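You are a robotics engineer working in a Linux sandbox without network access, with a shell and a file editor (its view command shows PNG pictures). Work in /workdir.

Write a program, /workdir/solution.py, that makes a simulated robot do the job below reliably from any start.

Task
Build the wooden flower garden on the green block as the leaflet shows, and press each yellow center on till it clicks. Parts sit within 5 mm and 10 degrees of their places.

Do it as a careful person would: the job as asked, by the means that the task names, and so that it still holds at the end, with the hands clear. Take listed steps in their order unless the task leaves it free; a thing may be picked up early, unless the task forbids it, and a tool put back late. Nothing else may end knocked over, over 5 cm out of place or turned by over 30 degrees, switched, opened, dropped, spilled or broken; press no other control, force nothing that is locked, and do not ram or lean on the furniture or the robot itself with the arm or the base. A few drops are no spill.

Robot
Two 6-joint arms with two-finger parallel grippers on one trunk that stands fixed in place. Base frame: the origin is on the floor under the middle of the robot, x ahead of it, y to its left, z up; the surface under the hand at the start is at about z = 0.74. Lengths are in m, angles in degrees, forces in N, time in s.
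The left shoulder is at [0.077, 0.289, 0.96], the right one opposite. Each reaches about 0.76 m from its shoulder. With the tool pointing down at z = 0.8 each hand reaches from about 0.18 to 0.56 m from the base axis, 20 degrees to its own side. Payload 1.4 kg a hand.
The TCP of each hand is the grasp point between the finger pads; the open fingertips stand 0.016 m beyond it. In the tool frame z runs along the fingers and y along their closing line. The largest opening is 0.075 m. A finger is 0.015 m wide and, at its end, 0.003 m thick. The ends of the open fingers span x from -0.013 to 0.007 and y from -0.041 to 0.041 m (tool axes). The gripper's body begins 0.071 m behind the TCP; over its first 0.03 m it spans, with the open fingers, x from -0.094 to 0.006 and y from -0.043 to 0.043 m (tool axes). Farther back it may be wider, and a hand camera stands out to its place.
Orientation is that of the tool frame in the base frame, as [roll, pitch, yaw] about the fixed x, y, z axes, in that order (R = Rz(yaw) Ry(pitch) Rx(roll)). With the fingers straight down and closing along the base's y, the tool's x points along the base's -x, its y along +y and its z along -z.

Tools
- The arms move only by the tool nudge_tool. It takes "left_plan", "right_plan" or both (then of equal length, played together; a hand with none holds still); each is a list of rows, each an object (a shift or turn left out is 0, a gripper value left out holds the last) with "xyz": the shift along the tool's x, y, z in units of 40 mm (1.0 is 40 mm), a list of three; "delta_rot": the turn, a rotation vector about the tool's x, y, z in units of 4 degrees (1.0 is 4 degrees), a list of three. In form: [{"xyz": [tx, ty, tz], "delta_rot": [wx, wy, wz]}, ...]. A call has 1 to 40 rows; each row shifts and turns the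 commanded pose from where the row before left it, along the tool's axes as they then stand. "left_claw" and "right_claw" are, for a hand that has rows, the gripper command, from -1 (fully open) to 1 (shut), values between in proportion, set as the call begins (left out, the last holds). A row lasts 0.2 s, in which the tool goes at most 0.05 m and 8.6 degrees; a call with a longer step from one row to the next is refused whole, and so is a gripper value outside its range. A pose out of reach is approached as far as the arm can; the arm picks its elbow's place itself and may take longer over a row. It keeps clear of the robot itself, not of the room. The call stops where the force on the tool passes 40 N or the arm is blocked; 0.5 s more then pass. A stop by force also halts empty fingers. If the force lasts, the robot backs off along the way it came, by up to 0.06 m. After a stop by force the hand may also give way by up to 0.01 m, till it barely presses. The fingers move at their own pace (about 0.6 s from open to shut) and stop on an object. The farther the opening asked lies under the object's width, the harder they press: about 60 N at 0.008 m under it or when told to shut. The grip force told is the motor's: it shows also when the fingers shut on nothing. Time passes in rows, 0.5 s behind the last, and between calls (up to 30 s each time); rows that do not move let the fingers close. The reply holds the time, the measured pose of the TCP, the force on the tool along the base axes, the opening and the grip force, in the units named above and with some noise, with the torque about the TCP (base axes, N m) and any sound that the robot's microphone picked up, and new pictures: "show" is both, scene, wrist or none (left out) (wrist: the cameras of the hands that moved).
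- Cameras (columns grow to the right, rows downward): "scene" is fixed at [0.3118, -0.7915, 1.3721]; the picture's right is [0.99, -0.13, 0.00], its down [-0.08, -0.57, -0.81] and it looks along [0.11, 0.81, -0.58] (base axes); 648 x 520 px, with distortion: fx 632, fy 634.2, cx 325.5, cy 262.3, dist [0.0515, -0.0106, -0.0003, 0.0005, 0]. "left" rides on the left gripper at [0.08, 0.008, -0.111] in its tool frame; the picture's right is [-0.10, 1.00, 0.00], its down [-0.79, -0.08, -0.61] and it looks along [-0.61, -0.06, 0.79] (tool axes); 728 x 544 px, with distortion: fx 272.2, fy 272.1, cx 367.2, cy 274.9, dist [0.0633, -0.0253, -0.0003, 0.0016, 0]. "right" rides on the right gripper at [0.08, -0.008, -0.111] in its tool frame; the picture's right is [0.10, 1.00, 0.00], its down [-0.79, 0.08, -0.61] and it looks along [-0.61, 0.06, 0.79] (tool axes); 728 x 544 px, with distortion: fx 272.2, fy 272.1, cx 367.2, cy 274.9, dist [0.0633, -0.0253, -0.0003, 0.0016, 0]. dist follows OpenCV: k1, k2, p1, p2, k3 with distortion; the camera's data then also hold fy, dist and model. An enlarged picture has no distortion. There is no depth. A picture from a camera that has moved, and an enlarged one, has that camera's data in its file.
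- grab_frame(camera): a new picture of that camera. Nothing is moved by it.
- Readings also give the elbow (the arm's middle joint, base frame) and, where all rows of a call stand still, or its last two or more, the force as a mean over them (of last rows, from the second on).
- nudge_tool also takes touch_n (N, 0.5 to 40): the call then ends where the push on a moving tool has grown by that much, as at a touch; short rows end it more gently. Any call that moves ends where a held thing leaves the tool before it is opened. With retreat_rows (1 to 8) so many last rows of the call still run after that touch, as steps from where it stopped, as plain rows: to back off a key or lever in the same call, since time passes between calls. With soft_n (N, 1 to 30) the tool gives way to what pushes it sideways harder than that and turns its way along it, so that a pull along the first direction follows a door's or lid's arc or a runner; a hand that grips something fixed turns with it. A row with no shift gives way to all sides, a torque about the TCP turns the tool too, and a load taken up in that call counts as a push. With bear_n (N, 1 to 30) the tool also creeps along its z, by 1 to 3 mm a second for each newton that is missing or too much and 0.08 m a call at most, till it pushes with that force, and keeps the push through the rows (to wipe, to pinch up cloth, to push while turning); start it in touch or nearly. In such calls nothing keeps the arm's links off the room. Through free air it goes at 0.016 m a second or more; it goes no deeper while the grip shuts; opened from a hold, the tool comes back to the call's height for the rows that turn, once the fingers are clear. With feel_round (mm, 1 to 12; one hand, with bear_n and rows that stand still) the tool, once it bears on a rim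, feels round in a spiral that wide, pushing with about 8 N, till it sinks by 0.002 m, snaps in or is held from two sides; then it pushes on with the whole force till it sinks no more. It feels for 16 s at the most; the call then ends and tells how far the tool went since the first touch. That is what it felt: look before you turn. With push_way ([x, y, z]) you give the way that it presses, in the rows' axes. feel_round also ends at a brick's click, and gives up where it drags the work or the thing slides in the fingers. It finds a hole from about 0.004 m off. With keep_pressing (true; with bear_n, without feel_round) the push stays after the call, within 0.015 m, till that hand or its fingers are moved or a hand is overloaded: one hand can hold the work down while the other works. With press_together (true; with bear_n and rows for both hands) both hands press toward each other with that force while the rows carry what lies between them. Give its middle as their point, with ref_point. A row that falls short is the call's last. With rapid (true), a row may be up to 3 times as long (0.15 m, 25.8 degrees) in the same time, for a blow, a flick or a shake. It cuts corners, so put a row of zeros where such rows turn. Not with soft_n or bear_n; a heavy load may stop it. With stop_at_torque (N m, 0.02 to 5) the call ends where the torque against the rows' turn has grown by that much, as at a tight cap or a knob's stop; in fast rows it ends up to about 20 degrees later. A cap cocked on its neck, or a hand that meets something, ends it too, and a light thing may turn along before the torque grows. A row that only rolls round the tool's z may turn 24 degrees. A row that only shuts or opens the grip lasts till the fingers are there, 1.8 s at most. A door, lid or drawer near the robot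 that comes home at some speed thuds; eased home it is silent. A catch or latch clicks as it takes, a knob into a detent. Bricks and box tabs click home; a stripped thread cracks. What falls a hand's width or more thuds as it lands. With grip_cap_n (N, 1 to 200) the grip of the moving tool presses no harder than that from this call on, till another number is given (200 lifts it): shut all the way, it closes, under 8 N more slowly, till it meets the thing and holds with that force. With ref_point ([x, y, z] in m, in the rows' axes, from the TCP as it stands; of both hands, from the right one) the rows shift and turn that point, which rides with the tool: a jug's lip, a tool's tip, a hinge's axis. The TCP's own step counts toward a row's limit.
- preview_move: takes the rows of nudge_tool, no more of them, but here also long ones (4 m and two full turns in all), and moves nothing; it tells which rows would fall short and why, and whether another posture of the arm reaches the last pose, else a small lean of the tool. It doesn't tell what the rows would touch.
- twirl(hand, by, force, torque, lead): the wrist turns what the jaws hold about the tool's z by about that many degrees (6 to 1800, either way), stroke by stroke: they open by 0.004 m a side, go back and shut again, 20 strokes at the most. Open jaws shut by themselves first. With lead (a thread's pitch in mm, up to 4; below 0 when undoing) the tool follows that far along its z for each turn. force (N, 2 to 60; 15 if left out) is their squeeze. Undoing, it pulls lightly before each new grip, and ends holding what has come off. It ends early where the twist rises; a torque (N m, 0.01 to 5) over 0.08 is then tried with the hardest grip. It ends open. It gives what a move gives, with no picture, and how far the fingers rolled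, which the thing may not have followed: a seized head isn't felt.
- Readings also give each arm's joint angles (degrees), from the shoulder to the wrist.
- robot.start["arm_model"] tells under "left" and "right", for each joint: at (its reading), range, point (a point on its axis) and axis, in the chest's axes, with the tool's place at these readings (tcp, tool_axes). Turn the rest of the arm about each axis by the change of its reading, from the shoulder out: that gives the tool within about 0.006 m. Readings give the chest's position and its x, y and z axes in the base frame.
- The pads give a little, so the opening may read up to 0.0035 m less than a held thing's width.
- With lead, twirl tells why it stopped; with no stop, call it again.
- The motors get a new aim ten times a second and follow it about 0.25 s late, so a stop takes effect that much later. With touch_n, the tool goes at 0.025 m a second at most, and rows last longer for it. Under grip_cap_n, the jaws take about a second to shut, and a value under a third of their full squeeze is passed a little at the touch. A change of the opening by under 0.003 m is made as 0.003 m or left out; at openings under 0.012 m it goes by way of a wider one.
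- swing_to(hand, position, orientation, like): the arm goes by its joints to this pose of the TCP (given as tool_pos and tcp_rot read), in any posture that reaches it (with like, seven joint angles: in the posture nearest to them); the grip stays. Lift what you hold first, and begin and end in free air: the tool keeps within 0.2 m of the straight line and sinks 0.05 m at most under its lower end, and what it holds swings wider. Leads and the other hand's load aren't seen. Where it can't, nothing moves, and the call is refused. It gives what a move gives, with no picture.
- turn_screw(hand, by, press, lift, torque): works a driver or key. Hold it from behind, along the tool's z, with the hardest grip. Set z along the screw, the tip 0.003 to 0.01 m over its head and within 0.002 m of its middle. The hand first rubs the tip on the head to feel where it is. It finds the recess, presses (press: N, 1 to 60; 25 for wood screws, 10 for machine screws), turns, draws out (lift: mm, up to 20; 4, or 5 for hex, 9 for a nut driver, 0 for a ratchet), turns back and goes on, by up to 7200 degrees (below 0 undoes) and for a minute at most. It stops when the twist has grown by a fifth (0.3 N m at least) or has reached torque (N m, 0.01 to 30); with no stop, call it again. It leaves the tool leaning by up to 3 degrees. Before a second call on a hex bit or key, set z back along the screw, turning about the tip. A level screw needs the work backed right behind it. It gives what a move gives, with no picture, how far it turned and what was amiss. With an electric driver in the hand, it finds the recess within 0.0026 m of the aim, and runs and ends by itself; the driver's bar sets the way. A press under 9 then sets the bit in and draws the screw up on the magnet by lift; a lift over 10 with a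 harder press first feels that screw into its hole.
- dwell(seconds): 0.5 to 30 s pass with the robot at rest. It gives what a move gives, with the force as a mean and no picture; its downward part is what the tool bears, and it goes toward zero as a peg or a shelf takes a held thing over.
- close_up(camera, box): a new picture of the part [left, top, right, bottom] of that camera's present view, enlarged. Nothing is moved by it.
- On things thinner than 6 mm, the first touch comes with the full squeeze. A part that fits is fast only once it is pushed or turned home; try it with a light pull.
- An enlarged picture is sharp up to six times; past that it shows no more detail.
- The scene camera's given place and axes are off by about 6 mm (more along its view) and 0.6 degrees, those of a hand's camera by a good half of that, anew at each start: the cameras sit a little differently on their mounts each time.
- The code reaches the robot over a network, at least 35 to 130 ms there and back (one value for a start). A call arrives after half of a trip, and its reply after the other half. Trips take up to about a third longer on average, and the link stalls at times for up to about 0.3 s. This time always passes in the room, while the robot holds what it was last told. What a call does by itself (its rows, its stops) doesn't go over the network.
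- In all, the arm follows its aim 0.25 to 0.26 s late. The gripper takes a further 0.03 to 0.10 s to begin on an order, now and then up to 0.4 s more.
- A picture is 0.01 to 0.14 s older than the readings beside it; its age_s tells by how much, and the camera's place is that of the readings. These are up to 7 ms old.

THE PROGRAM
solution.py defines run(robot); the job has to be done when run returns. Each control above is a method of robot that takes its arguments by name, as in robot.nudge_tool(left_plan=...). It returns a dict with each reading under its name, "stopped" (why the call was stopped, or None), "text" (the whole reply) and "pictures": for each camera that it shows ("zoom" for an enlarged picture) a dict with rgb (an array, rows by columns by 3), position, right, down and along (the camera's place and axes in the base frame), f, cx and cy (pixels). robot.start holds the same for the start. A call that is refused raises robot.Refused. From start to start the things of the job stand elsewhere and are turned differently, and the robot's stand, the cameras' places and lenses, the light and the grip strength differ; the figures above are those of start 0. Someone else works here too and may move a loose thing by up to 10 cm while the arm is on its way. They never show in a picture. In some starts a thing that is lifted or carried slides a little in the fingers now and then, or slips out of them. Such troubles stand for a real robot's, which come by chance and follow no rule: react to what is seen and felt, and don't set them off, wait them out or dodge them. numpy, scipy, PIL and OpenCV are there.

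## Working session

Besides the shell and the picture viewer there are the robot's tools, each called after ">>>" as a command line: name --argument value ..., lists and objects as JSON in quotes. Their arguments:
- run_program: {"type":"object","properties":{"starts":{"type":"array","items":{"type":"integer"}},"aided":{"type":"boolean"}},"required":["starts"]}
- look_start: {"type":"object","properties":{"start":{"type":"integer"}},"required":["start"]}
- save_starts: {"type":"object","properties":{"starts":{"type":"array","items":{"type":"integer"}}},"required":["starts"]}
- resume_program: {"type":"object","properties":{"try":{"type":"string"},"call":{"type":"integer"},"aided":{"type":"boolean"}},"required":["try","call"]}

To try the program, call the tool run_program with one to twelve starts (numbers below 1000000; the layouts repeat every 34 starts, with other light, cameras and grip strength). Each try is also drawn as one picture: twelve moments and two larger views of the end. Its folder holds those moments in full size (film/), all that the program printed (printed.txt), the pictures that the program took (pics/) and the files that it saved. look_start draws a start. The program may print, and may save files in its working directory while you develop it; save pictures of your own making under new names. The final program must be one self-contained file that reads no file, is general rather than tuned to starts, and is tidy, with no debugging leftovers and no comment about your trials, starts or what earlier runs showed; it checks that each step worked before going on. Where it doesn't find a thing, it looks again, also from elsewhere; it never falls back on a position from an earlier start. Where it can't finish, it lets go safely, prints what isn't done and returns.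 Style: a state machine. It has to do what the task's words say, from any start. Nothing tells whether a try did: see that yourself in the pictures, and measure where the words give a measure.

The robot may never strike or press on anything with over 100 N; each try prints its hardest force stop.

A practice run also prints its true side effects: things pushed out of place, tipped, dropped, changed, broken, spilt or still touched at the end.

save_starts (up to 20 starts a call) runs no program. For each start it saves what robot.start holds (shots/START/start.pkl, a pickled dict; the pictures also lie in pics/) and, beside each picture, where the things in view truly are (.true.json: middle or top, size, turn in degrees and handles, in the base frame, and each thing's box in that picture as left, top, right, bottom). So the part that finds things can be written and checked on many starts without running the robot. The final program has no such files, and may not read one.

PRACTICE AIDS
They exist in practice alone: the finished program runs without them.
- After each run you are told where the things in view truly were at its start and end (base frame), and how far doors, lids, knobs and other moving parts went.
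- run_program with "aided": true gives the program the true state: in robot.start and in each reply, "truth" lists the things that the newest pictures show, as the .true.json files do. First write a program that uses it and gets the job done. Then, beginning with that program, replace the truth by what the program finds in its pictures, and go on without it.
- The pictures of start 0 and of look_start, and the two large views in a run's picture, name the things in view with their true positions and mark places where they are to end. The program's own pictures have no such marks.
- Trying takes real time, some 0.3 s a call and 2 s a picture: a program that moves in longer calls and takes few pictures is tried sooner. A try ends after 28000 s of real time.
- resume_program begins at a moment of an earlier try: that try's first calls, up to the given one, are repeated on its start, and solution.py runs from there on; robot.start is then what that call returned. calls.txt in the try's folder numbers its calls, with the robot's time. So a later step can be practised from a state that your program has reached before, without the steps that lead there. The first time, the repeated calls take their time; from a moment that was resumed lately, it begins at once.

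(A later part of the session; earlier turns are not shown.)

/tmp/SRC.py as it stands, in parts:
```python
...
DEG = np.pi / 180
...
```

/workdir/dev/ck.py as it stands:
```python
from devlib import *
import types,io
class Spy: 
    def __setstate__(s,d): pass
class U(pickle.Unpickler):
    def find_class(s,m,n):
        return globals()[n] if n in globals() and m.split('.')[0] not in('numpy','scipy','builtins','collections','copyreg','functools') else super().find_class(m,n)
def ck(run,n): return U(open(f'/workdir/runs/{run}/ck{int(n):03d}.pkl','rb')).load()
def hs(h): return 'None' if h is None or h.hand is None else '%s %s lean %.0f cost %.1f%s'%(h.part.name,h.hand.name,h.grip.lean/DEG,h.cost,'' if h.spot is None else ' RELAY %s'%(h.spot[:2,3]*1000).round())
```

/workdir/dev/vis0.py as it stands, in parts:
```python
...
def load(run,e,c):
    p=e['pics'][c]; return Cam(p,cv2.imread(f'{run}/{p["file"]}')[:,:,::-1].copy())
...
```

```bash
cd /workdir; awk '/^APPROACH @53/,/^APPROACH @157/' runs/022_start11/trace.txt | cut -c1-130 | head -90
```

```text
APPROACH @53 t129 long stem right lean 15 x-3 cost 0.4
    #54 fit lawn f272 sup 1.00 n26 d[-0.6 0.5 0.4 0.0 0.1 -0.1] s[0.24 0.16 0.38 0.11 0.12 0.08]
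    #54 fit long stem f272 sup 0.92 n55 d[-0.2 -0.2 -0.0 -0.0 -0.0 0.0] s[0.54 0.17 0.69 0.09 0.33 3.24]
    #55 fit long stem f918 sup 0.96 n188 d[0.6 -0.1 0.6 -0.0 -0.1 0.2] s[0.30 0.07 0.69 0.05 0.26 2.58]
GRIP @55 t135
    @56 t138 off [416.5 -368.5 924.8] F [-1.8 -0.1 0.4] op 25.6 sq 0  
    @57 t140 off [417.1 -367.6 891.1] F [0.7 0.6 1.1] op 25.6 sq 0  
    #57 fit long stem f272 sup 0.98 n80 d[-0.1 -0.6 -0.3 -0.1 -0.0 -0.1] s[0.40 0.21 0.45 0.11 0.23 2.39]
    @58 t142 off [417.2 -368.0 891.2] F [-0.3 0.8 2.9] op 6.8 sq 54  
    @59 t143 off [251.1 84.3 -0.8] F [0.8 0.2 0.1] op 6.8 sq 54  
    @60 t145 off [251.1 85.0 16.4] F [-0.3 -0.4 -1.5] op 6.8 sq 54  
    @61 t147 off [251.0 85.3 42.0] F [0.7 0.1 -0.8] op 6.8 sq 54  
CARRY @61 t147
SIGHT @62 t150
    #62 fit lawn f272 sup 1.00 n135 d[0.6 -0.2 -0.0 -0.0 -0.0 -0.1] s[0.13 0.07 0.24 0.10 0.09 0.05]
    #63 fit long stem f1648 sup 1.00 n114 d[0.4 -0.1 -0.1 -0.0 -0.1 -0.0] s[0.46 0.05 0.99 0.08 0.44 0.44]
    #63 fit long stem f1648 sup 1.00 n113 d[0.6 -0.0 -0.4 -0.0 -0.0 -0.0] s[0.82 0.08 1.75 0.10 0.85 0.90]
    #63 fit lawn f1648 sup 1.00 n85 d[0.1 0.0 0.0 -0.0 -0.0 0.0] s[0.09 0.09 0.23 0.10 0.10 0.07]
    #62 fit long stem f272 sup 0.98 n60 d[0.1 0.0 -0.2 0.0 -0.0 -0.0] s[0.35 0.08 0.68 0.06 0.18 0.44]
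LINE_UP @63 t150
    @64 t152 off [1.0 -2.0 28.6] F [1.2 0.0 -0.6] op 6.8 sq 54  
    @65 t154 off [-0.3 -0.0 22.2] F [-0.1 0.2 0.0] op 6.8 sq 54  
    #66 fit lawn f272 sup 0.99 n136 d[-0.4 -0.3 0.0 -0.0 0.1 0.1] s[0.11 0.08 0.21 0.09 0.08 0.05]
    #67 fit long stem f1643 sup 0.96 n179 d[-2.6 -0.2 -0.6 -0.1 1.1 -0.1] s[0.34 0.04 0.71 0.05 0.23 0.46]
    #67 fit lawn f1643 sup 1.00 n41 d[0.0 -0.0 -0.0 0.0 -0.0 0.1] s[0.17 0.11 0.21 0.10 0.09 0.07]
ENTER @67 t154
    =off [1.6 -1.8 21.7] tilt 0.1
    @68 t156 off [-1.7 0.9 33.2] F [1.8 1.3 1.3] op 6.8 sq 54  
    @69 t157 off [-1.2 -0.3 20.2] F [0.4 -0.5 1.0] op 6.8 sq 54  
    @70 t158 off [0.1 0.5 30.8] F [-0.6 0.0 -2.0] op 6.8 sq 54  
    @71 t160 off [-0.2 0.5 20.7] F [-0.4 -0.1 1.3] op 6.8 sq 54  
    @72 t162 off [-0.7 -0.3 17.6] F [-0.3 -0.5 6.8] op 6.8 sq 54  
    @73 t163 off [-0.5 -0.8 30.4] F [-0.5 0.0 -0.4] op 6.8 sq 54  
    @74 t165 off [0.8 -1.2 19.6] F [1.1 -0.4 0.3] op 6.8 sq 54  
    @75 t166 off [0.0 0.8 31.5] F [0.1 0.3 -1.2] op 6.8 sq 55  
    @76 t168 off [-0.6 1.3 20.5] F [0.3 -0.1 0.4] op 6.8 sq 54  
    @77 t169 off [0.2 0.7 29.9] F [-0.2 0.2 -1.2] op 6.8 sq 53  
    @78 t170 off [-0.3 -0.4 21.0] F [0.7 -0.7 0.3] op 6.8 sq 54  
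    @79 t172 off [-0.7 0.2 17.5] F [-0.3 -0.1 7.1] op 6.8 sq 54  
BACK_OUT @79 t172
CARRY @80 t174
SIGHT @81 t175
    #81 fit lawn f272 sup 0.99 n141 d[0.4 -0.5 -0.1 -0.1 -0.0 -0.0] s[0.12 0.07 0.23 0.10 0.08 0.05]
    #81 fit long stem f272 sup 0.98 n59 d[2.7 0.2 0.1 0.1 -1.0 -0.0] s[0.50 0.11 0.81 0.07 0.24 0.56]
    #81 fit long stem f272 sup 0.98 n59 d[2.8 0.2 0.1 0.1 -1.0 -0.3] s[0.83 0.13 1.59 0.08 0.37 1.65]
    #82 fit long stem f1661 sup 1.00 n150 d[-0.0 -0.0 -0.1 -0.1 0.1 -0.0] s[0.36 0.04 0.77 0.05 0.22 0.56]
    #82 fit long stem f1661 sup 1.00 n150 d[-0.1 -0.0 0.0 -0.1 0.3 -0.0] s[0.80 0.08 1.70 0.08 0.74 0.96]
    #82 fit lawn f1661 sup 1.00 n84 d[0.2 0.1 0.0 0.0 -0.0 0.1] s[0.11 0.10 0.22 0.09 0.09 0.06]
    #81 fit long stem f272 sup 0.98 n59 d[0.0 0.0 0.0 0.0 -0.0 -0.0] s[0.35 0.08 0.70 0.06 0.18 0.56]
LINE_UP @82 t175
    @83 t177 off [1.1 2.5 32.2] F [-0.6 -1.0 -0.9] op 6.8 sq 54  
    @84 t179 off [1.6 -0.0 21.2] F [-0.4 -0.5 -0.1] op 6.8 sq 54  
    @85 t180 off [1.4 -0.5 30.9] F [-0.3 0.1 -0.5] op 6.8 sq 54  
    @86 t182 off [-0.1 0.7 20.6] F [-0.1 0.2 0.7] op 6.8 sq 54  
    #87 fit lawn f272 sup 0.99 n133 d[-0.1 -0.1 -0.1 -0.0 0.0 0.1] s[0.11 0.08 0.21 0.09 0.08 0.05]
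    #88 fit long stem f1643 sup 0.92 n171 d[-2.2 -0.2 -0.5 -0.1 0.9 -0.1] s[0.35 0.05 0.71 0.05 0.23 0.57]
    #88 fit lawn f1643 sup 1.00 n41 d[0.0 -0.0 -0.0 -0.0 -0.0 0.1] s[0.18 0.11 0.21 0.10 0.09 0.07]
ENTER @88 t182
    =off [1.3 -1.0 20.2] tilt 0.1
    @89 t183 off [0.8 1.2 30.8] F [0.4 0.5 -0.7] op 6.8 sq 54  
    @90 t185 off [0.7 0.2 20.1] F [-0.1 -0.7 1.0] op 6.8 sq 54  
    @91 t186 off [-0.3 0.9 32.0] F [0.8 0.8 -1.3] op 6.8 sq 54  
    @92 t188 off [0.4 -0.6 20.8] F [1.1 -0.5 0.3] op 6.8 sq 54  
    @93 t189 off [0.4 -1.1 30.4] F [0.0 0.9 -1.1] op 6.8 sq 54  
    @94 t191 off [0.5 -0.6 19.0] F [-1.0 -1.0 -0.1] op 6.8 sq 54  
    @95 t192 off [-0.3 0.6 32.0] F [-0.3 -0.3 -1.7] op 6.8 sq 54  
    @96 t194 off [-0.4 0.3 21.2] F [-0.4 0.2 1.1] op 6.8 sq 54  
    @97 t195 off [-0.5 0.1 17.3] F [-0.3 0.0 6.2] op 6.8 sq 55  
    @98 t197 off [-0.5 -1.1 31.7] F [-0.2 -0.1 -1.4] op 6.8 sq 54  
    @99 t198 off [0.1 0.2 20.7] F [0.7 0.1 1.5] op 6.8 sq 54  
    @100 t200 off [-0.4 0.2 17.3] F [0.7 -0.1 7.3] op 6.8 sq 54  
BACK_OUT @100 t200
CARRY @101 t201
SIGHT @102 t203
    #102 fit lawn f272 sup 0.96 n147 d[0.0 -0.2 -0.1 -0.0 0.0 0.0] s[0.12 0.08 0.23 0.09 0.08 0.05]
    #102 fit long stem f272 sup 0.98 n59 d[2.4 0.2 0.2 0.1 -0.9 -0.0] s[0.52 0.11 0.81 0.07 0.24 0.66]
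    #102 fit long stem f272 sup 0.98 n59 d[2.4 0.2 0.3 0.1 -1.0 -0.5] s[0.88 0.13 1.72 0.08 0.39 2.34]
    #103 fit long stem f1658 sup 1.00 n151 d[-0.2 -0.0 0.2 -0.0 0.0 -0.0] s[0.36 0.04 0.78 0.05 0.23 0.65]
    #103 fit long stem f1658 sup 1.00 n152 d[-0.3 -0.0 0.3 -0.0 -0.1 0.0] s[0.79 0.08 1.70 0.08 0.72 1.01]
    #103 fit lawn f1658 sup 1.00 n87 d[0.1 -0.0 -0.0 0.0 -0.0 0.1] s[0.09 0.11 0.22 0.09 0.09 0.07]
    #102 fit long stem f272 sup 0.98 n59 d[0.0 0.0 0.0 0.0 0.0 -0.0] s[0.36 0.08 0.70 0.06 0.18 0.65]
LINE_UP @103 t203
    @104 t205 off [-0.5 2.4 32.7] F [-0.9 -1.6 -1.4] op 6.8 sq 54  
    @105 t206 off [-1.7 -0.4 20.7] F [-0.5 -0.4 0.9] op 6.8 sq 54  
    @106 t208 off [-1.0 -0.4 31.0] F [0.6 0.8 -1.5] op 6.8 sq 53  
    @107 t209 off [0.5 -0.3 21.2] F [-0.3 -0.9 0.7] op 6.8 sq 53  
    #108 fit lawn f272 sup 0.99 n132 d[-0.2 -0.2 -0.0 -0.0 0.1 -0.0] s[0.11 0.09 0.21 0.09 0.08 0.05]
    #109 fit long stem f1643 sup 0.94 n175 d[-1.6 -0.1 -0.3 -0.1 0.6 -0.0] s[0.35 0.05 0.72 0.05 0.22 0.66]
    #109 fit lawn f1643 sup 1.00 n41 d[0.0 -0.0 -0.0 -0.0 -0.0 0.1] s[0.18 0.11 0.21 0.09 0.09 0.07]
ENTER @109 t209
```

```bash
cd /workdir && export OMP_NUM_THREADS=1 && rm -f dev/t1.png && python3 dev/fv.py -w 800 "022_start11:63:long stem" "022_start11:67:long stem"; cat src/c_vision.py
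```

```text
022_start11:63:long stem long stem sup 1.00 n113 [ 0.56 -0.04 -0.39 -0.04 -0.00 -0.05]
022_start11:67:long stem long stem sup 0.96 n179 [-2.61 -0.23 -0.55 -0.10  1.13 -0.06]

# --------------------------------------------------------------------------
# Pictures, and fitting outlines to them
# --------------------------------------------------------------------------

# Hue (degrees) from, to; saturation from, to; and how gradually the saturation counts.
COLOURS = {
    'purple': (-115, -45, 0.26, 1.1, 0.1),
    'pink': (-46, -3, 0.22, 0.64, 0.1),
    'red': (-13, 12, 0.58, 1.1, 0.14),
    'wood': (19, 41, 0.39, 0.72, 0.3),
    'yellow': (33, 64, 0.46, 1.1, 0.15),
    'lawn': (55, 94, 0.30, 1.1, 0.1),
    'green': (91, 160, 0.22, 1.1, 0.1),
}


def ramp(x, at, width):
    return np.clip(0.5 + (x - at) / width, 0, 1)


def likeness(rgb, colour, lenient=False):
    """From 0 to 1, how well each pixel (floats of 0 to 255) has the named colour, if lenient also in tinted light."""
    hue, sat, value = cv2.split(cv2.cvtColor(np.float32(rgb) / 255, cv2.COLOR_RGB2HSV))
    if colour == 'white':
        return (1 - ramp(sat, 0.35, 0.25)) * ramp(value, 0.2, 0.08)
    if colour in ('dark', 'hole'):
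        return 1 - ramp(value, value.min(axis=1, keepdims=True) * 0.5 + value.max(axis=1, keepdims=True) * 0.5, 0.05)
    first, last, pale, vivid, soft = COLOURS[colour]
    if lenient:
        first, last, pale, vivid = first - 13, last + 13, pale * 0.5, vivid + 0.15
    if colour == 'green':  # deep shade turns it olive
        first = first - 34 * (1 - ramp(value, 0.27, 0.16))
    off = np.abs(wrap(hue - (first + last) / 2, 360))
    return ((1 - ramp(off, (last - first) / 2, 6)) * ramp(sat, pale, soft) * (1 - ramp(sat, vivid, 0.1))
            * ramp(value * sat, 0.022, 0.016))


class Picture:
    def __init__(self, data):
        self.rgb = np.float32(data['rgb'])
        self.height, self.width = self.rgb.shape[:2]
        self.f = data['f']
        self.K = np.array([[self.f, 0, data['cx'] - 0.5], [0, data.get('fy', self.f), data['cy'] - 0.5], [0, 0, 1.0]])
        self.dist = np.array(data.get('dist', np.zeros(5)), float)
        u, _, v = np.linalg.svd(np.array([data['right'], data['down'], data['along']], float).T)
        self.told = pose(data['position'], u @ v)
        self.masks = {}

    def project(self, points):
        """Pixels of points that are given in the camera's frame."""
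        depth = np.maximum(points[..., 2], 1e-3)
        x, y = points[..., 0] / depth, points[..., 1] / depth
        r = np.minimum(x * x + y * y, 3.2)
        k1, k2, p1, p2, k3 = self.dist
        gain = 1 + r * (k1 + r * (k2 + r * k3))
        return np.stack([self.K[0, 0] * (x * gain + 2 * p1 * x * y + p2 * (r + 2 * x * x)) + self.K[0, 2],
                         self.K[1, 1] * (y * gain + p1 * (r + 2 * y * y) + 2 * p2 * x * y) + self.K[1, 2]], -1)

    def rays(self, pixels):
        flat = cv2.undistortPointsIter(np.asarray(pixels, float).reshape(-1, 1, 2), self.K, self.dist,
                                       None, None, (3, 25, 1e-6))[:, 0]
        return unit(np.c_[flat, np.ones(len(flat))])

    def shows(self, pixels, border=3):
        return ((pixels > border).all(-1) & (pixels[..., 0] < self.width - 1 - border)
                & (pixels[..., 1] < self.height - 1 - border))

    def mask(self, colour):
        if colour not in self.masks:
            self.masks[colour] = likeness(cv2.GaussianBlur(self.rgb, (0, 0), 0.7), colour) > 0.5
        return self.masks[colour]

    def edges(self, pixels, normals, reach, colour, crease):
        """Offsets along the normals at which the colour ends, or just changes at a crease; else nan."""
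        step, depth = 0.5, int(min(7 + self.f / 150, 18))
        end = np.ceil(reach.max() + depth * step + 1)
        ticks = np.arange(-end, end + 0.1, step)
        grid = np.float32(pixels[:, None] + normals[:, None] * ticks[None, :, None])
        along = np.float32(normals[:, None, ::-1] * [1, -1])
        cuts = sum(cv2.remap(self.rgb, grid + along * k, None, cv2.INTER_LINEAR, borderMode=cv2.BORDER_REPLICATE)
                   for k in (-1, 0, 1)) / 3
        light, change = cuts.sum(2) + 10, colour == 'ridge'
        brightening = np.roll(light, -5, 1) / np.roll(light, 5, 1)
        for lenient in (False, True)[:(colour != 'ridge') + (colour in COLOURS)]:
            like = likeness(cuts, colour, lenient)
            inside = np.max([np.roll(like, k, 1) for k in range(3, depth + 1)], 0)
            outside = np.mean([np.roll(like, -k, 1) for k in range(4, 8)], 0)
            if colour == 'green':  # the lawn behind a green part is much the lighter
                outside *= 1 - ramp(brightening, 1.35, 0.3)
            if colour == 'lawn' and lenient:  # it tints its own shadow
                outside *= ramp(brightening, 0.5, 0.2)
            step_down = inside - outside * np.where(crease, 0.2, 0.5 if colour == 'white' else 1)[:, None]
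            change = np.maximum(change, step_down * (0.6 if lenient else 1))
        slope = norm(gaussian_filter1d(cuts, 1.6, axis=1, order=1), axis=2)
        peak = (slope >= np.roll(slope, 1, 1)) & (slope > np.roll(slope, -1, 1))
        valid = peak & (change > 0.3) & (slope > 1.0) & (np.abs(ticks) <= reach[:, None]) & self.shows(grid, 2)
        score = valid * change * slope * np.exp(-(ticks / reach[:, None]) ** 2)
        rows, best = np.arange(len(pixels)), np.clip(score.argmax(1), 1, len(ticks) - 2)
        before, at, after = (slope[rows, best + k] for k in (-1, 0, 1))
        offset = ticks[best] + step * 0.5 * (before - after) / (before - 2 * at + after - 1e-6)
        strongest = (slope * (np.abs(ticks - ticks[best, None]) < depth * step * 0.7)).max(1)
        return np.where((score[rows, best] > 0) & (at > 0.6 * strongest), offset, np.nan)


def cone(points):
    """Outline of a convex lump from the origin: corner numbers and outward plane normals."""
    rays = unit(points)
    axis = unit(rays.mean(0))
    across = unit(np.cross(axis, [0.3, 0.9, 0.1]))
    flat = np.c_[rays @ across, rays @ np.cross(axis, across)] / np.maximum(rays @ axis, 0.02)[:, None]
    order = cv2.convexHull(np.float32(flat * 1000), returnPoints=False).ravel()
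    normals = unit(np.cross(rays[order], rays[np.roll(order, -1)]))
    return order, normals * -np.sign((normals @ axis).sum())


def covered(points, hulls, margin):
    """Which points (camera frame) lie in line with one of the cones, or within an angle of it."""
    rays, hidden = unit(points), np.zeros(len(points), bool)
    for normals in hulls:
        hidden |= (rays @ normals.T).max(1) < margin
    return hidden


class Outline:
    """Points on the outline of a shape at pose T in a picture's camera frame, where no screen hides it."""

    def __init__(self, picture, shape, T, screens=()):
        corners = apply(T, shape.points)
        rays = unit(corners)
        groups = [(shape.lumps, shape.colours, False)]
        if T[:3, 2] @ unit(corners.mean(0)) < -0.2:
            groups += [(shape.tops, shape.colours, True), (shape.rims, ['hole'] * len(shape.rims), False)]
        loops, bodies = [], []
        for pieces, colours, crease in groups:
            hulls = [cone(corners[piece]) for piece in pieces]
            bodies = bodies or [normals for _, normals in hulls]
            for k, (order, normals) in enumerate(hulls):
                others = [other for j, (_, other) in enumerate(hulls) if j != k]
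                loops.append((pieces[k][order], normals, colours[k], others, crease))
        found = []
        for first, normals, colour, others, crease in loops:
            ends = corners[first], corners[np.roll(first, -1)]
            run = np.r_[0, np.cumsum(norm(rays[first] - rays[np.roll(first, -1)], axis=1))]
            count = int(np.clip(run[-1] * picture.f / (12 if len(shape.ridges) else 4), 14, 500))
            at = (np.arange(count) + 0.5) * run[-1] / count
            edge = np.searchsorted(run, at) - 1
            way = (ends[1] - ends[0])[edge]
            points = ends[0][edge] + way * ((at - run[edge]) / np.diff(run)[edge])[:, None]
            beside = unit(points) + normals[edge] * 2 / picture.f
            keep = ~covered(beside, others, 0) & (points[:, 2] > 0.015)
            if crease:
                keep &= covered(points, bodies, -1.0 / picture.f)
            found.append((points[keep], way[keep], normals[edge][keep], np.full(keep.sum(), colour, object),
                          np.full(keep.sum(), crease)))
        if len(shape.ridges):
            points = apply(T, shape.ridges[~shape.hides(inv(T)[:3, 3], shape.ridges, -0.2 * MM)])
            way = np.tile(T[:3, 1], (len(points), 1))
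            found.append((points, way, unit(np.cross(points, way)), np.full(len(points), 'ridge', object),
                          np.ones(len(points), bool)))
        points, way, normals, colours, creases = (np.concatenate(column) for column in zip(*found))
        pixels = picture.project(points)
        keep = picture.shows(pixels)
        for screen, place in screens:
            back = inv(place)
            keep[keep] = ~screen.hides(back[:3, 3], apply(back, points[keep]), 0.7 * MM + 0.3 / picture.f,
                                       None if shape.colours[-1] == 'dark' else shape.colours[-1])
        points, way, normals = points[keep], way[keep], normals[keep]
        self.pixels, self.colours, self.creases = pixels[keep], colours[keep], creases[keep]
        self.faint = self.creases | (self.colours != shape.colours[-1])
        across = unit(picture.project(points + 1e-4 * unit(way)) - self.pixels)[:, ::-1] * [1, -1]
        outward = picture.project(points + 1e-4 * normals) - self.pixels
        self.normals = across * np.sign((outward * across).sum(1))[:, None]
        self.picture, self.points, self.T = picture, apply(inv(T), points), T

    def slopes(self):
        """How fast each point moves along its normal with each part of the shape's twist."""
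        moved = [self.picture.project(apply(self.T @ twist_pose(step), self.points)) for step in np.eye(6) * 1e-5]
        return ((np.array(moved) - self.pixels) * self.normals).sum(2).T / 1e-5

    def measure(self, reach):
        offsets = np.full(len(self.points), np.nan)
        for colour in set(self.colours):
            own = self.colours == colour
            offsets[own] = self.picture.edges(self.pixels[own], self.normals[own], reach[own], colour,
                                              self.creases[own])
        return offsets


class Fit:
    """The pose T of a shape in the camera's frame that best explains a picture.

    It weighs in a guess and its covariance, and searches no wider than the covariance
    `scope`.  Afterwards `support` is the share of the outline found where it should be.
    """

    def __init__(self, picture, shape, guess, cov, screens=(), start=None, scope=None):
        self.T = guess if start is None else start
        self.cov, self.support, self.count, self.expected = cov, 0.0, 0, 0
        self.guess, self.trust, self.grain = guess, inv(cov), 0.2 + picture.f / 4000
        self.bevelled = len(shape.ridges) > 0
        for loose in (2.2, 1.3, 0.7, 0.35, 0.15, 0.05, 0.0, 0.0):
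            self.outline = Outline(picture, shape, self.T, screens)
            self.expected = len(self.outline.points)
            if self.expected < 6:
                self.support, self.count = 0.0, 0
                return
            slopes = self.outline.slopes()
            doubts = [np.einsum('ij,jk,ik->i', slopes, limit, slopes) for limit in (cov, scope) if limit is not None]
            doubt = np.minimum(np.sqrt(np.min(doubts, 0)), 30) * loose
            self.offsets = self.outline.measure(doubt + 1.5 + 4 * self.grain)
            self.improve(slopes, doubt, 1 if loose else self.support ** 3)

    def improve(self, slopes, doubt, faith):
        """Robust least squares for the pose and for a slight swelling of the outline."""
        rim = np.isin(self.outline.colours, ('hole', 'ridge'))
        rows = np.c_[slopes, np.where(rim, 0, 0.5 * self.grain)]
        grains = np.where(rim | self.bevelled, 2.0, 1.0) * self.grain
        widths = np.maximum(grains * 1.5, doubt * 0.25)
        seen = np.isfinite(self.offsets)
        offsets = np.where(seen, self.offsets, 0)
        prior = np.eye(7)
        prior[:6, :6] = self.trust
        pull = prior @ np.r_[pose_twist(inv(self.T) @ self.guess), 0]
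        step = np.zeros(7)
        for slack in (4, 2, 1.3, 1, 1):
            miss = (offsets - rows @ step) / (widths * slack)
            weight = faith * seen / (2 + len(seen) / 60) / np.maximum(grains, widths / 2) ** 2 / (1 + miss ** 2) ** 1.5
            knowledge = rows.T @ (rows * weight[:, None]) + prior
            step = np.linalg.solve(knowledge, rows.T @ (weight * offsets) + pull)
        self.good = good = seen & (np.abs(offsets - rows @ step) < 3 * grains)
        self.T = self.T @ twist_pose(step)
        self.cov = inv(knowledge)[:6, :6]
        self.count, self.support = int(good.sum()), good.sum() / max((good | ~self.outline.faint).sum(), 1)

    def confirms(self, points, radius):
        """Whether the outline was found around some points of the shape, as far as they are in sight."""
        found = self.good[norm(self.outline.points[:, None] - points, axis=2).min(1) < radius]
        return found.sum() >= max(4, 0.55 * len(found))
```

View /workdir/dev/t1.png

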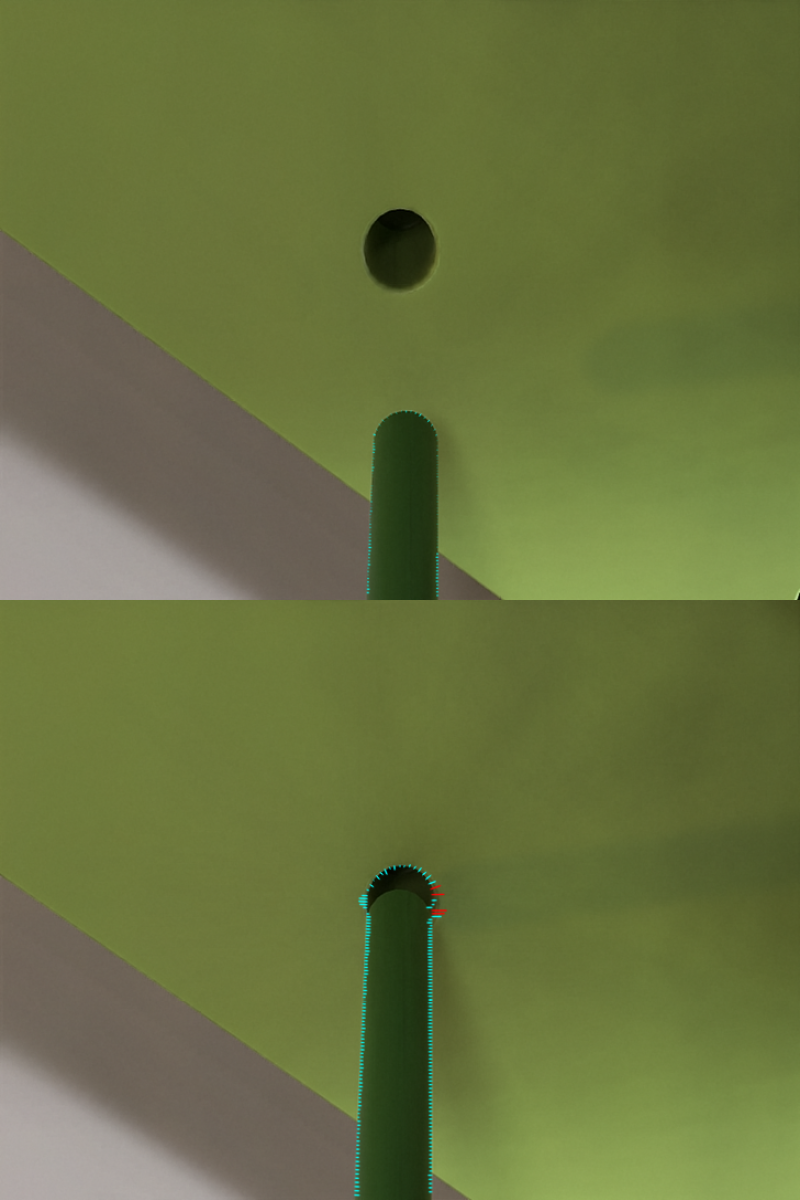

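```bash
cd /workdir && export OMP_NUM_THREADS=1 && awk '/^APPROACH @475/,/^SIGHT @552/' runs/022_start25/trace.txt | cut -c1-130 | head -75; cat dev/th.py dev/ih.py
```

```text
APPROACH @475 t762 center right lean 8 x-1 cost 2.4
    #476 fit lawn f272 sup 0.75 n12 d[0.1 0.1 -0.1 0.0 -0.0 0.0] s[0.24 0.49 0.32 0.13 0.12 0.16]
    #476 fit center f272 sup 0.96 n22 d[-0.9 0.0 0.0 -0.0 -0.0 0.5] s[0.16 0.35 0.58 0.24 0.24 3.69]
    #477 fit center f1643 sup 0.94 n135 d[0.2 -0.5 0.9 -0.0 -0.2 4.4] s[0.08 0.25 0.43 0.28 0.24 1.20]
GRIP @477 t767
    @478 t770 off [479.9 -26.1 795.7] F [-1.5 0.0 1.7] op 37.0 sq 0  
    @479 t771 off [481.1 -28.0 800.5] F [-1.2 0.3 -0.8] op 37.0 sq 0  
    @480 t772 off [486.0 -25.5 799.2] F [0.7 -0.6 0.0] op 37.0 sq 0  
    @481 t773 off [481.6 -28.4 800.8] F [-2.5 -1.1 0.6] op 37.0 sq 0  
    @482 t774 off [483.9 -24.4 799.5] F [-2.5 -1.4 0.0] op 37.0 sq 0  
    @483 t777 off [480.3 -26.2 757.9] F [-0.5 -0.1 -0.8] op 37.0 sq 0  
    #483 fit center f272 sup 0.93 n28 d[0.3 0.1 0.1 0.0 -0.0 0.0] s[0.09 0.39 0.43 0.29 0.25 1.20]
    @484 t778 off [480.7 -25.9 756.3] F [-1.4 -1.8 1.3] op 17.4 sq 53  
    @485 t780 off [-160.0 208.5 -128.5] F [-0.4 0.1 -1.2] op 17.4 sq 53  
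CARRY @485 t780
SIGHT @486 t783
    #486 fit lawn f272 sup 1.00 n46 d[0.2 -0.2 0.0 -0.0 -0.0 -0.1] s[0.24 0.08 0.26 0.09 0.08 0.08]
    #486 FAIL long stem f272 sup 0.50 n7 d[-0.0 -0.0 -0.0 -0.1 0.3 0.0] s[0.40 0.33 0.29 0.28 0.33 0.12]
    #486 fit leaf f272 sup 0.93 n14 d[0.4 -0.5 0.0 0.4 0.1 3.4] s[0.23 0.66 0.35 0.86 0.85 1.85]
    #486 fit purple blossom f272 sup 0.96 n91 d[0.1 0.4 0.0 -0.3 -0.2 0.1] s[0.14 0.12 0.28 0.40 0.37 0.20]
    #487 fit center f1137 sup 0.94 n68 d[0.9 -0.0 -0.5 -0.0 0.2 0.0] s[0.31 0.07 0.34 0.40 1.02 0.42]
    #487 fit center f1137 sup 0.85 n61 d[1.0 -0.0 -0.8 -0.0 0.8 0.1] s[0.37 0.11 0.38 0.80 1.60 0.85]
    #487 fit purple blossom f1137 sup 0.96 n336 d[0.2 -0.0 0.2 0.1 -0.1 -0.1] s[0.08 0.07 0.17 0.15 0.14 0.07]
    #487 fit long stem f1137 sup 1.00 n27 d[0.0 -0.0 0.1 -0.2 -0.1 -0.0] s[0.41 0.35 0.22 0.13 0.14 0.12]
    #486 fit center f272 sup 1.00 n14 d[0.1 0.0 -0.1 -0.0 0.0 0.0] s[0.31 0.12 0.33 0.40 1.02 0.42]
    #486 FAIL long stem f272 sup 0.57 n8 d[-0.0 -0.0 -0.0 -0.0 0.0 0.0] s[0.39 0.33 0.22 0.15 0.16 0.12]
    #486 fit leaf f272 sup 0.93 n14 d[-0.0 -0.1 -0.0 0.2 0.0 -1.4] s[0.21 0.33 0.30 0.86 0.83 0.97]
    #486 fit purple blossom f272 sup 0.96 n91 d[0.0 -0.1 -0.0 -0.0 0.0 0.0] s[0.09 0.08 0.18 0.17 0.16 0.11]
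LINE_UP @487 t783
    @488 t786 off [1.6 0.2 21.9] F [0.8 1.0 0.3] op 17.4 sq 53  
    @489 t788 off [0.7 -1.6 9.0] F [0.7 -0.5 3.4] op 17.4 sq 53  
    @490 t789 off [1.3 -1.5 21.5] F [-1.0 0.1 -0.6] op 17.4 sq 54  
    @491 t791 off [0.4 -2.3 9.6] F [0.1 -0.1 -0.1] op 17.4 sq 53  
    #492 fit lawn f272 sup 1.00 n58 d[-0.3 0.1 0.1 0.0 0.1 0.1] s[0.11 0.07 0.23 0.09 0.08 0.06]
    #493 fit center f1629 sup 0.78 n81 d[0.0 -0.0 -0.1 -0.0 0.3 0.0] s[0.24 0.06 0.26 0.40 0.92 0.43]
    #493 FAIL long stem f1629 sup 0.00 n0 d[0.0 0.0 0.0 -0.0 -0.0 -0.0] s[0.34 0.34 0.26 0.16 0.17 0.12]
    #492 FAIL long stem f272 sup 0.43 n6 d[-0.0 -0.0 0.0 -0.0 0.0 0.0] s[0.33 0.32 0.26 0.16 0.17 0.12]
    #492 fit leaf f272 sup 0.94 n16 d[-0.3 -0.0 0.1 0.1 -0.1 0.0] s[0.21 0.31 0.31 0.78 0.75 0.89]
    #493 fit purple blossom f1629 sup 0.96 n428 d[0.0 0.0 0.3 0.0 0.0 0.0] s[0.08 0.07 0.13 0.09 0.10 0.07]
ENTER @493 t791
    =off [0.8 -2.3 9.2] tilt 0.1
    @494 t793 off [1.4 -2.8 20.4] F [-0.3 0.7 -1.1] op 17.4 sq 53  
    @495 t794 off [1.7 -1.7 9.0] F [0.3 -1.3 2.9] op 17.4 sq 53  
    @496 t795 off [0.9 -1.3 21.1] F [-0.1 -0.2 -1.4] op 17.4 sq 53  
    @497 t797 off [0.2 -0.7 8.9] F [0.7 -1.0 5.0] op 17.4 sq 54  
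    @498 t798 off [0.9 -1.1 20.3] F [-0.2 0.3 -0.7] op 17.4 sq 53  
    @499 t799 off [-0.1 -2.2 9.2] F [0.3 0.5 3.7] op 17.4 sq 54  
    @500 t801 off [-0.4 -2.6 20.1] F [-1.0 -0.4 -0.6] op 17.4 sq 53  
    @501 t802 off [0.2 -2.2 9.2] F [0.4 -0.2 3.0] op 17.4 sq 53  
    @502 t803 off [1.0 -1.1 20.1] F [-0.6 1.2 -1.1] op 17.4 sq 53  
    @503 t804 off [1.3 -1.9 9.3] F [0.0 -0.8 2.0] op 17.4 sq 54  
    @504 t806 off [1.2 -0.6 20.0] F [-0.5 0.3 -0.3] op 17.4 sq 53  
    @505 t807 off [1.4 -1.3 9.2] F [0.7 -0.2 3.3] op 17.4 sq 53  
    @506 t808 off [-3.5 6.3 8.1] F [0.6 0.5 8.3] op 17.4 sq 53  
BACK_OUT @506 t808
CARRY @507 t810
SIGHT @508 t811
    #508 fit lawn f272 sup 1.00 n46 d[-0.1 0.3 0.0 0.0 0.0 -0.0] s[0.25 0.08 0.26 0.09 0.08 0.07]
    #508 fit center f272 sup 1.00 n14 d[0.4 0.0 -0.4 0.0 0.0 0.0] s[0.52 0.14 0.55 0.52 1.37 0.54]
    #508 fit center f272 sup 1.00 n14 d[1.1 0.1 -1.5 -0.0 2.2 -0.0] s[1.10 0.28 0.91 1.66 4.35 1.67]
    #508 FAIL long stem f272 sup 0.58 n7 d[-0.0 0.0 0.0 -2.4 -1.6 0.0] s[0.40 0.32 0.28 0.21 0.24 0.12]
    #508 fit leaf f272 sup 1.00 n13 d[-3.3 3.7 -0.2 -2.0 -1.5 1.3] s[0.27 0.89 0.35 0.87 0.83 2.45]
    #508 fit purple blossom f272 sup 0.91 n72 d[0.4 1.0 0.1 -0.3 0.0 -0.3] s[0.21 0.16 0.30 0.47 0.36 0.28]
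    #509 fit center f1415 sup 0.81 n73 d[-0.2 -0.0 0.1 -0.0 0.3 0.0] s[0.29 0.08 0.30 0.50 1.10 0.53]
    #509 fit center f1415 sup 0.83 n75 d[-0.4 -0.0 0.2 -0.1 1.1 0.1] s[0.35 0.11 0.33 0.83 1.46 0.89]
    #509 fit purple blossom f1415 sup 0.96 n379 d[0.3 -0.2 0.4 -0.1 -0.2 -0.0] s[0.11 0.07 0.15 0.13 0.10 0.07]
    #509 fit long stem f1415 sup 1.00 n33 d[0.0 0.0 0.1 -0.2 -0.1 -0.0] s[0.41 0.34 0.21 0.12 0.15 0.12]
    #508 fit center f272 sup 1.00 n14 d[0.1 0.0 -0.1 0.0 0.0 0.0] s[0.30 0.12 0.30 0.50 1.10 0.53]
    #508 FAIL long stem f272 sup 0.53 n10 d[-0.0 -0.0 -0.0 -0.0 0.0 0.0] s[0.40 0.32 0.21 0.15 0.17 0.12]
    #508 fit leaf f272 sup 1.00 n16 d[-0.3 -0.0 0.0 0.2 -0.3 -2.3] s[0.23 0.32 0.29 0.87 0.79 0.98]
    #508 fit purple blossom f272 sup 0.91 n72 d[-0.0 -0.0 0.0 0.0 0.0 -0.0] s[0.12 0.09 0.18 0.16 0.14 0.12]
LINE_UP @509 t811
    @510 t814 off [2.0 -0.5 20.0] F [-0.2 -0.5 0.4] op 17.4 sq 53  
    @511 t816 off [2.1 -1.8 9.1] F [-0.3 -1.5 0.6] op 17.4 sq 53  
    @512 t817 off [1.0 -0.8 21.8] F [0.1 0.0 -0.8] op 17.4 sq 53  
# truth history: python3 dev/th.py RUN namepart
import pickle,sys,numpy as np
L=pickle.load(open(f'/workdir/runs/{sys.argv[1]}/log.pkl','rb')); seen=[]
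for i,e in enumerate(L):
    for t in e.get('truth',[]):
        if sys.argv[2] in t['name'] and e['pics']:
            k=(*np.round(np.array(t['centre'])*1000).astype(int).tolist(),int(t['yaw']),t['tilt'])
            if not any(np.abs(np.subtract(k,s)).max()<=1 for s in seen): seen.append(k); print(i,k,end='; ')
print()
# truth of the held thing in the told tool frame: python3 dev/ih.py RUN name from to
from devlib import *
L=pickle.load(open(f'/workdir/runs/{sys.argv[1]}/log.pkl','rb')); last=None
for i in range(int(sys.argv[3]),int(sys.argv[4])+1):
    e=L[i]
    if 'right_tool_pos' in e: last=e
    if not e['pics'] or last is None: continue
    for t in e.get('truth',[]):
        for h in('right','left'):
            T=rp(last,h); p=apply(inv(T),t['centre'])*1000
            if sys.argv[2] in t['name'] and norm(p)<70: print(i,h[0],p.round(0),'yaw %.0f tilt %s op %.1f'%(wrap(t['yaw']*DEG-yaw_of(T))/DEG,t['tilt'],last[h+'_opening']*1000),end=' | ')
print()
```

```bash
cd /workdir && export OMP_NUM_THREADS=1 && cat > dev/lg.py <<'E'
from ck import *
for run in sys.argv[1:]:
  for c in sorted(glob.glob(f'runs/{run}/ck*.pkl'))[2::4]:
    g=ck(run,c[-7:-4]); h=g.hands['right']
    print(run,c[-7:-4],h.lag[0]/DEG,h.lag[1]/DEG,'half',(h.lag[1]-h.lag[0])/2/DEG)
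E
python3 dev/lg.py 022_start25 022_start11 022_start8; cat dev/xlib.py; python3 - <<'E'
import pickle,numpy as np
L=pickle.load(open('/workdir/runs/022_start25/log.pkl','rb'))
print(L[495].keys())
for i in range(488,507):
    if 'right_joint angles' in L[i]: print(i,L[i]['right_joint angles'])
E
```

```text
022_start25 057 [-0.38 -0.36 -0.96 -0.02 -0.36 -0.30] [ 0.19  0.53 -0.02  0.90  0.39  0.42] half [ 0.29  0.45  0.47  0.46  0.37  0.36]
022_start25 190 [-0.45 -0.46 -1.15  0.25 -0.44 -0.40] [-0.05  0.38 -0.10  0.95  0.15  0.32] half [ 0.20  0.42  0.52  0.35  0.29  0.36]
022_start25 335 [-0.32 -0.19 -1.15  0.25 -0.41 -0.19] [ 0.07  0.57 -0.10  0.95  0.16  0.24] half [ 0.20  0.38  0.52  0.35  0.28  0.22]
022_start25 475 [-0.25 -0.15 -1.15  0.25  0.10  0.13] [ 0.35  0.53 -0.10  0.95  0.68  0.48] half [ 0.30  0.34  0.52  0.35  0.29  0.17]
022_start25 931 [-0.70 -0.15 -1.15  0.25 -0.45 -0.66] [-0.14  1.20 -0.10  0.95  0.36  0.21] half [ 0.28  0.68  0.52  0.35  0.41  0.43]
022_start25 938 [-0.35 -0.15 -1.15  0.25 -0.15 -0.31] [-0.14  0.97 -0.10  0.73  0.36  0.21] half [ 0.10  0.56  0.52  0.24  0.26  0.26]
022_start11 053 [-0.47 -0.54 -0.80 -0.56 -0.57 -0.54] [ 0.21  0.62  0.42  0.33  0.27  0.25] half [ 0.34  0.58  0.61  0.45  0.42  0.39]
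022_start11 237 [-0.28 -1.07 -0.39 -0.61 -0.56 -0.36] [ 0.37  0.59  0.45  0.16  0.23  0.48] half [ 0.32  0.83  0.42  0.38  0.39  0.42]
022_start11 350 [-0.02 -0.89 -0.57 -0.27 -0.63 -0.14] [ 0.49  0.59  0.36  0.54  0.02  0.69] half [ 0.25  0.74  0.46  0.40  0.33  0.42]
022_start11 438 [-0.17 -0.98 -0.24 -0.49 -0.67 -0.08] [ 0.60  0.25  0.80  0.56  0.22  0.66] half [ 0.39  0.61  0.52  0.52  0.44  0.37]
022_start11 469 [-0.31 -0.81 -0.29 -0.48 -0.61 -0.58] [ 0.05  0.43  0.55  0.23  0.57  0.02] half [ 0.18  0.62  0.42  0.36  0.59  0.30]
022_start11 477 [-0.12 -0.81 -0.36 -0.37 -0.35 -0.32] [ 0.05  0.68  0.46  0.23  0.57  0.31] half [ 0.09  0.74  0.41  0.30  0.46  0.32]
022_start8 079 [-0.66 -0.49 -0.67 -0.88 -0.52 -0.59] [ 0.09  0.58  0.70  0.16  0.16  0.33] half [ 0.38  0.53  0.69  0.52  0.34  0.46]
022_start8 222 [-0.37 -0.62 -0.68 -0.13 -0.41 -0.29] [ 0.20  1.03  0.16  0.36  0.18  0.34] half [ 0.28  0.83  0.42  0.25  0.30  0.31]
022_start8 328 [-0.41 -0.45 -1.15 -0.69 -0.44 -0.35] [ 0.17  1.11  0.22  0.55  0.52  0.17] half [ 0.29  0.78  0.69  0.62  0.48  0.26]
022_start8 418 [-0.68 -0.41 -0.44 -0.44 -0.76 -0.69] [-0.04  1.10  0.39 -0.07  0.23  0.24] half [ 0.32  0.76  0.42  0.18  0.49  0.47]
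022_start8 566 [-0.62 -0.28 -0.73 -0.84 -0.69 -0.56] [ 0.13  1.22  0.29  0.06  0.18  0.35] half [ 0.37  0.75  0.51  0.45  0.43  0.45]
022_start8 593 [-0.90 -0.15 -0.48 -0.38 -0.23 -0.95] [-0.29  0.69  0.59  0.18  0.63  0.16] half [ 0.31  0.42  0.53  0.28  0.43  0.56]
import sys,pickle,time,os
LOG=[]
class Spy:
    """dev wrapper: logs all calls (pictures as files)"""
    def __init__(s,robot): s.r=robot; s.start=robot.start; s.Refused=robot.Refused; s.tag=''; s.note('start',{},robot.start)
    def note(s,name,k,r):
        e={a:b for a,b in r.items() if a!='pictures'}
        e['pics']={c:dict(p) for c,p in r.get('pictures',{}).items()}
        for c,p in e['pics'].items():
            p['file']=f'i{len(LOG):03d}_{c}.png'; cv2.imwrite(p['file'],p.pop('rgb')[:,:,::-1],[16,1])
        e.update(call=name,kw=k,tag=s.tag,extra={}); LOG.append(e)
    def dump(s): pickle.dump(LOG,open('log.pkl','wb'))
    def __getattr__(s,name):
        def f(**k):
            r=getattr(s.r,name)(**k); s.note(name,k,r); return r
        return f
def truth(reply):
    T={}
    for t in reply.get('truth',[]): T.setdefault(t['name'],[]).append(t)
    return T
np.set_printoptions(precision=2,suppress=True,linewidth=170,sign=' ',floatmode='fixed')
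def vec(T): x=pose_twist(T); return np.r_[x[:3]/MM,x[3:]/DEG]
def sig(c): s=np.sqrt(np.abs(np.diag(c))); return np.r_[s[:3]/MM,s[3:]/DEG]
dict_keys(['stopped', 'text', 'time', 'left_tool_pos', 'left_tcp_rot', 'left_ft_force', 'left_moment', 'left_opening', 'left_finger_force', 'left_joint angles', 'left_elbow', 'right_tool_pos', 'right_tcp_rot', 'right_ft_force', 'right_moment', 'right_opening', 'right_finger_force', 'right_joint angles', 'right_elbow', "right joints allow a turn about the tool's z of", 'chest position', 'chest axes', 'truth', 'pics', 'call', 'kw', 'tag', 'extra'])
488 [26.0, -6.2, 0.0, 117.3, 60.6, 87.1, -22.3]
489 [26.8, -5.2, 0.0, 119.3, 58.3, 87.5, -21.9]
490 [26.2, -6.4, 0.0, 117.5, 60.6, 87.0, -22.3]
491 [26.8, -5.6, 0.0, 119.6, 58.1, 87.3, -21.9]
494 [26.2, -6.5, 0.0, 117.8, 60.6, 86.8, -22.2]
495 [26.7, -5.9, 0.0, 119.9, 57.8, 87.6, -21.7]
496 [26.1, -6.4, 0.0, 117.6, 60.5, 86.8, -22.4]
497 [26.8, -5.4, 0.0, 119.6, 57.9, 87.3, -22.0]
498 [26.1, -6.3, 0.0, 117.7, 60.3, 86.7, -22.7]
499 [27.0, -5.5, 0.0, 119.6, 58.1, 87.4, -21.6]
500 [26.6, -6.6, 0.0, 118.0, 60.2, 86.9, -22.3]
501 [26.8, -5.8, 0.0, 119.8, 57.9, 87.4, -21.5]
502 [26.2, -6.2, 0.0, 117.6, 60.4, 87.0, -22.4]
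503 [27.1, -5.5, 0.0, 119.6, 58.1, 88.0, -21.5]
504 [26.2, -6.0, 0.0, 117.5, 60.5, 87.0, -22.5]
505 [26.6, -5.4, 0.0, 119.5, 58.1, 87.2, -22.3]
506 [27.0, -5.9, 0.0, 120.1, 55.4, 87.6, -21.6]
```

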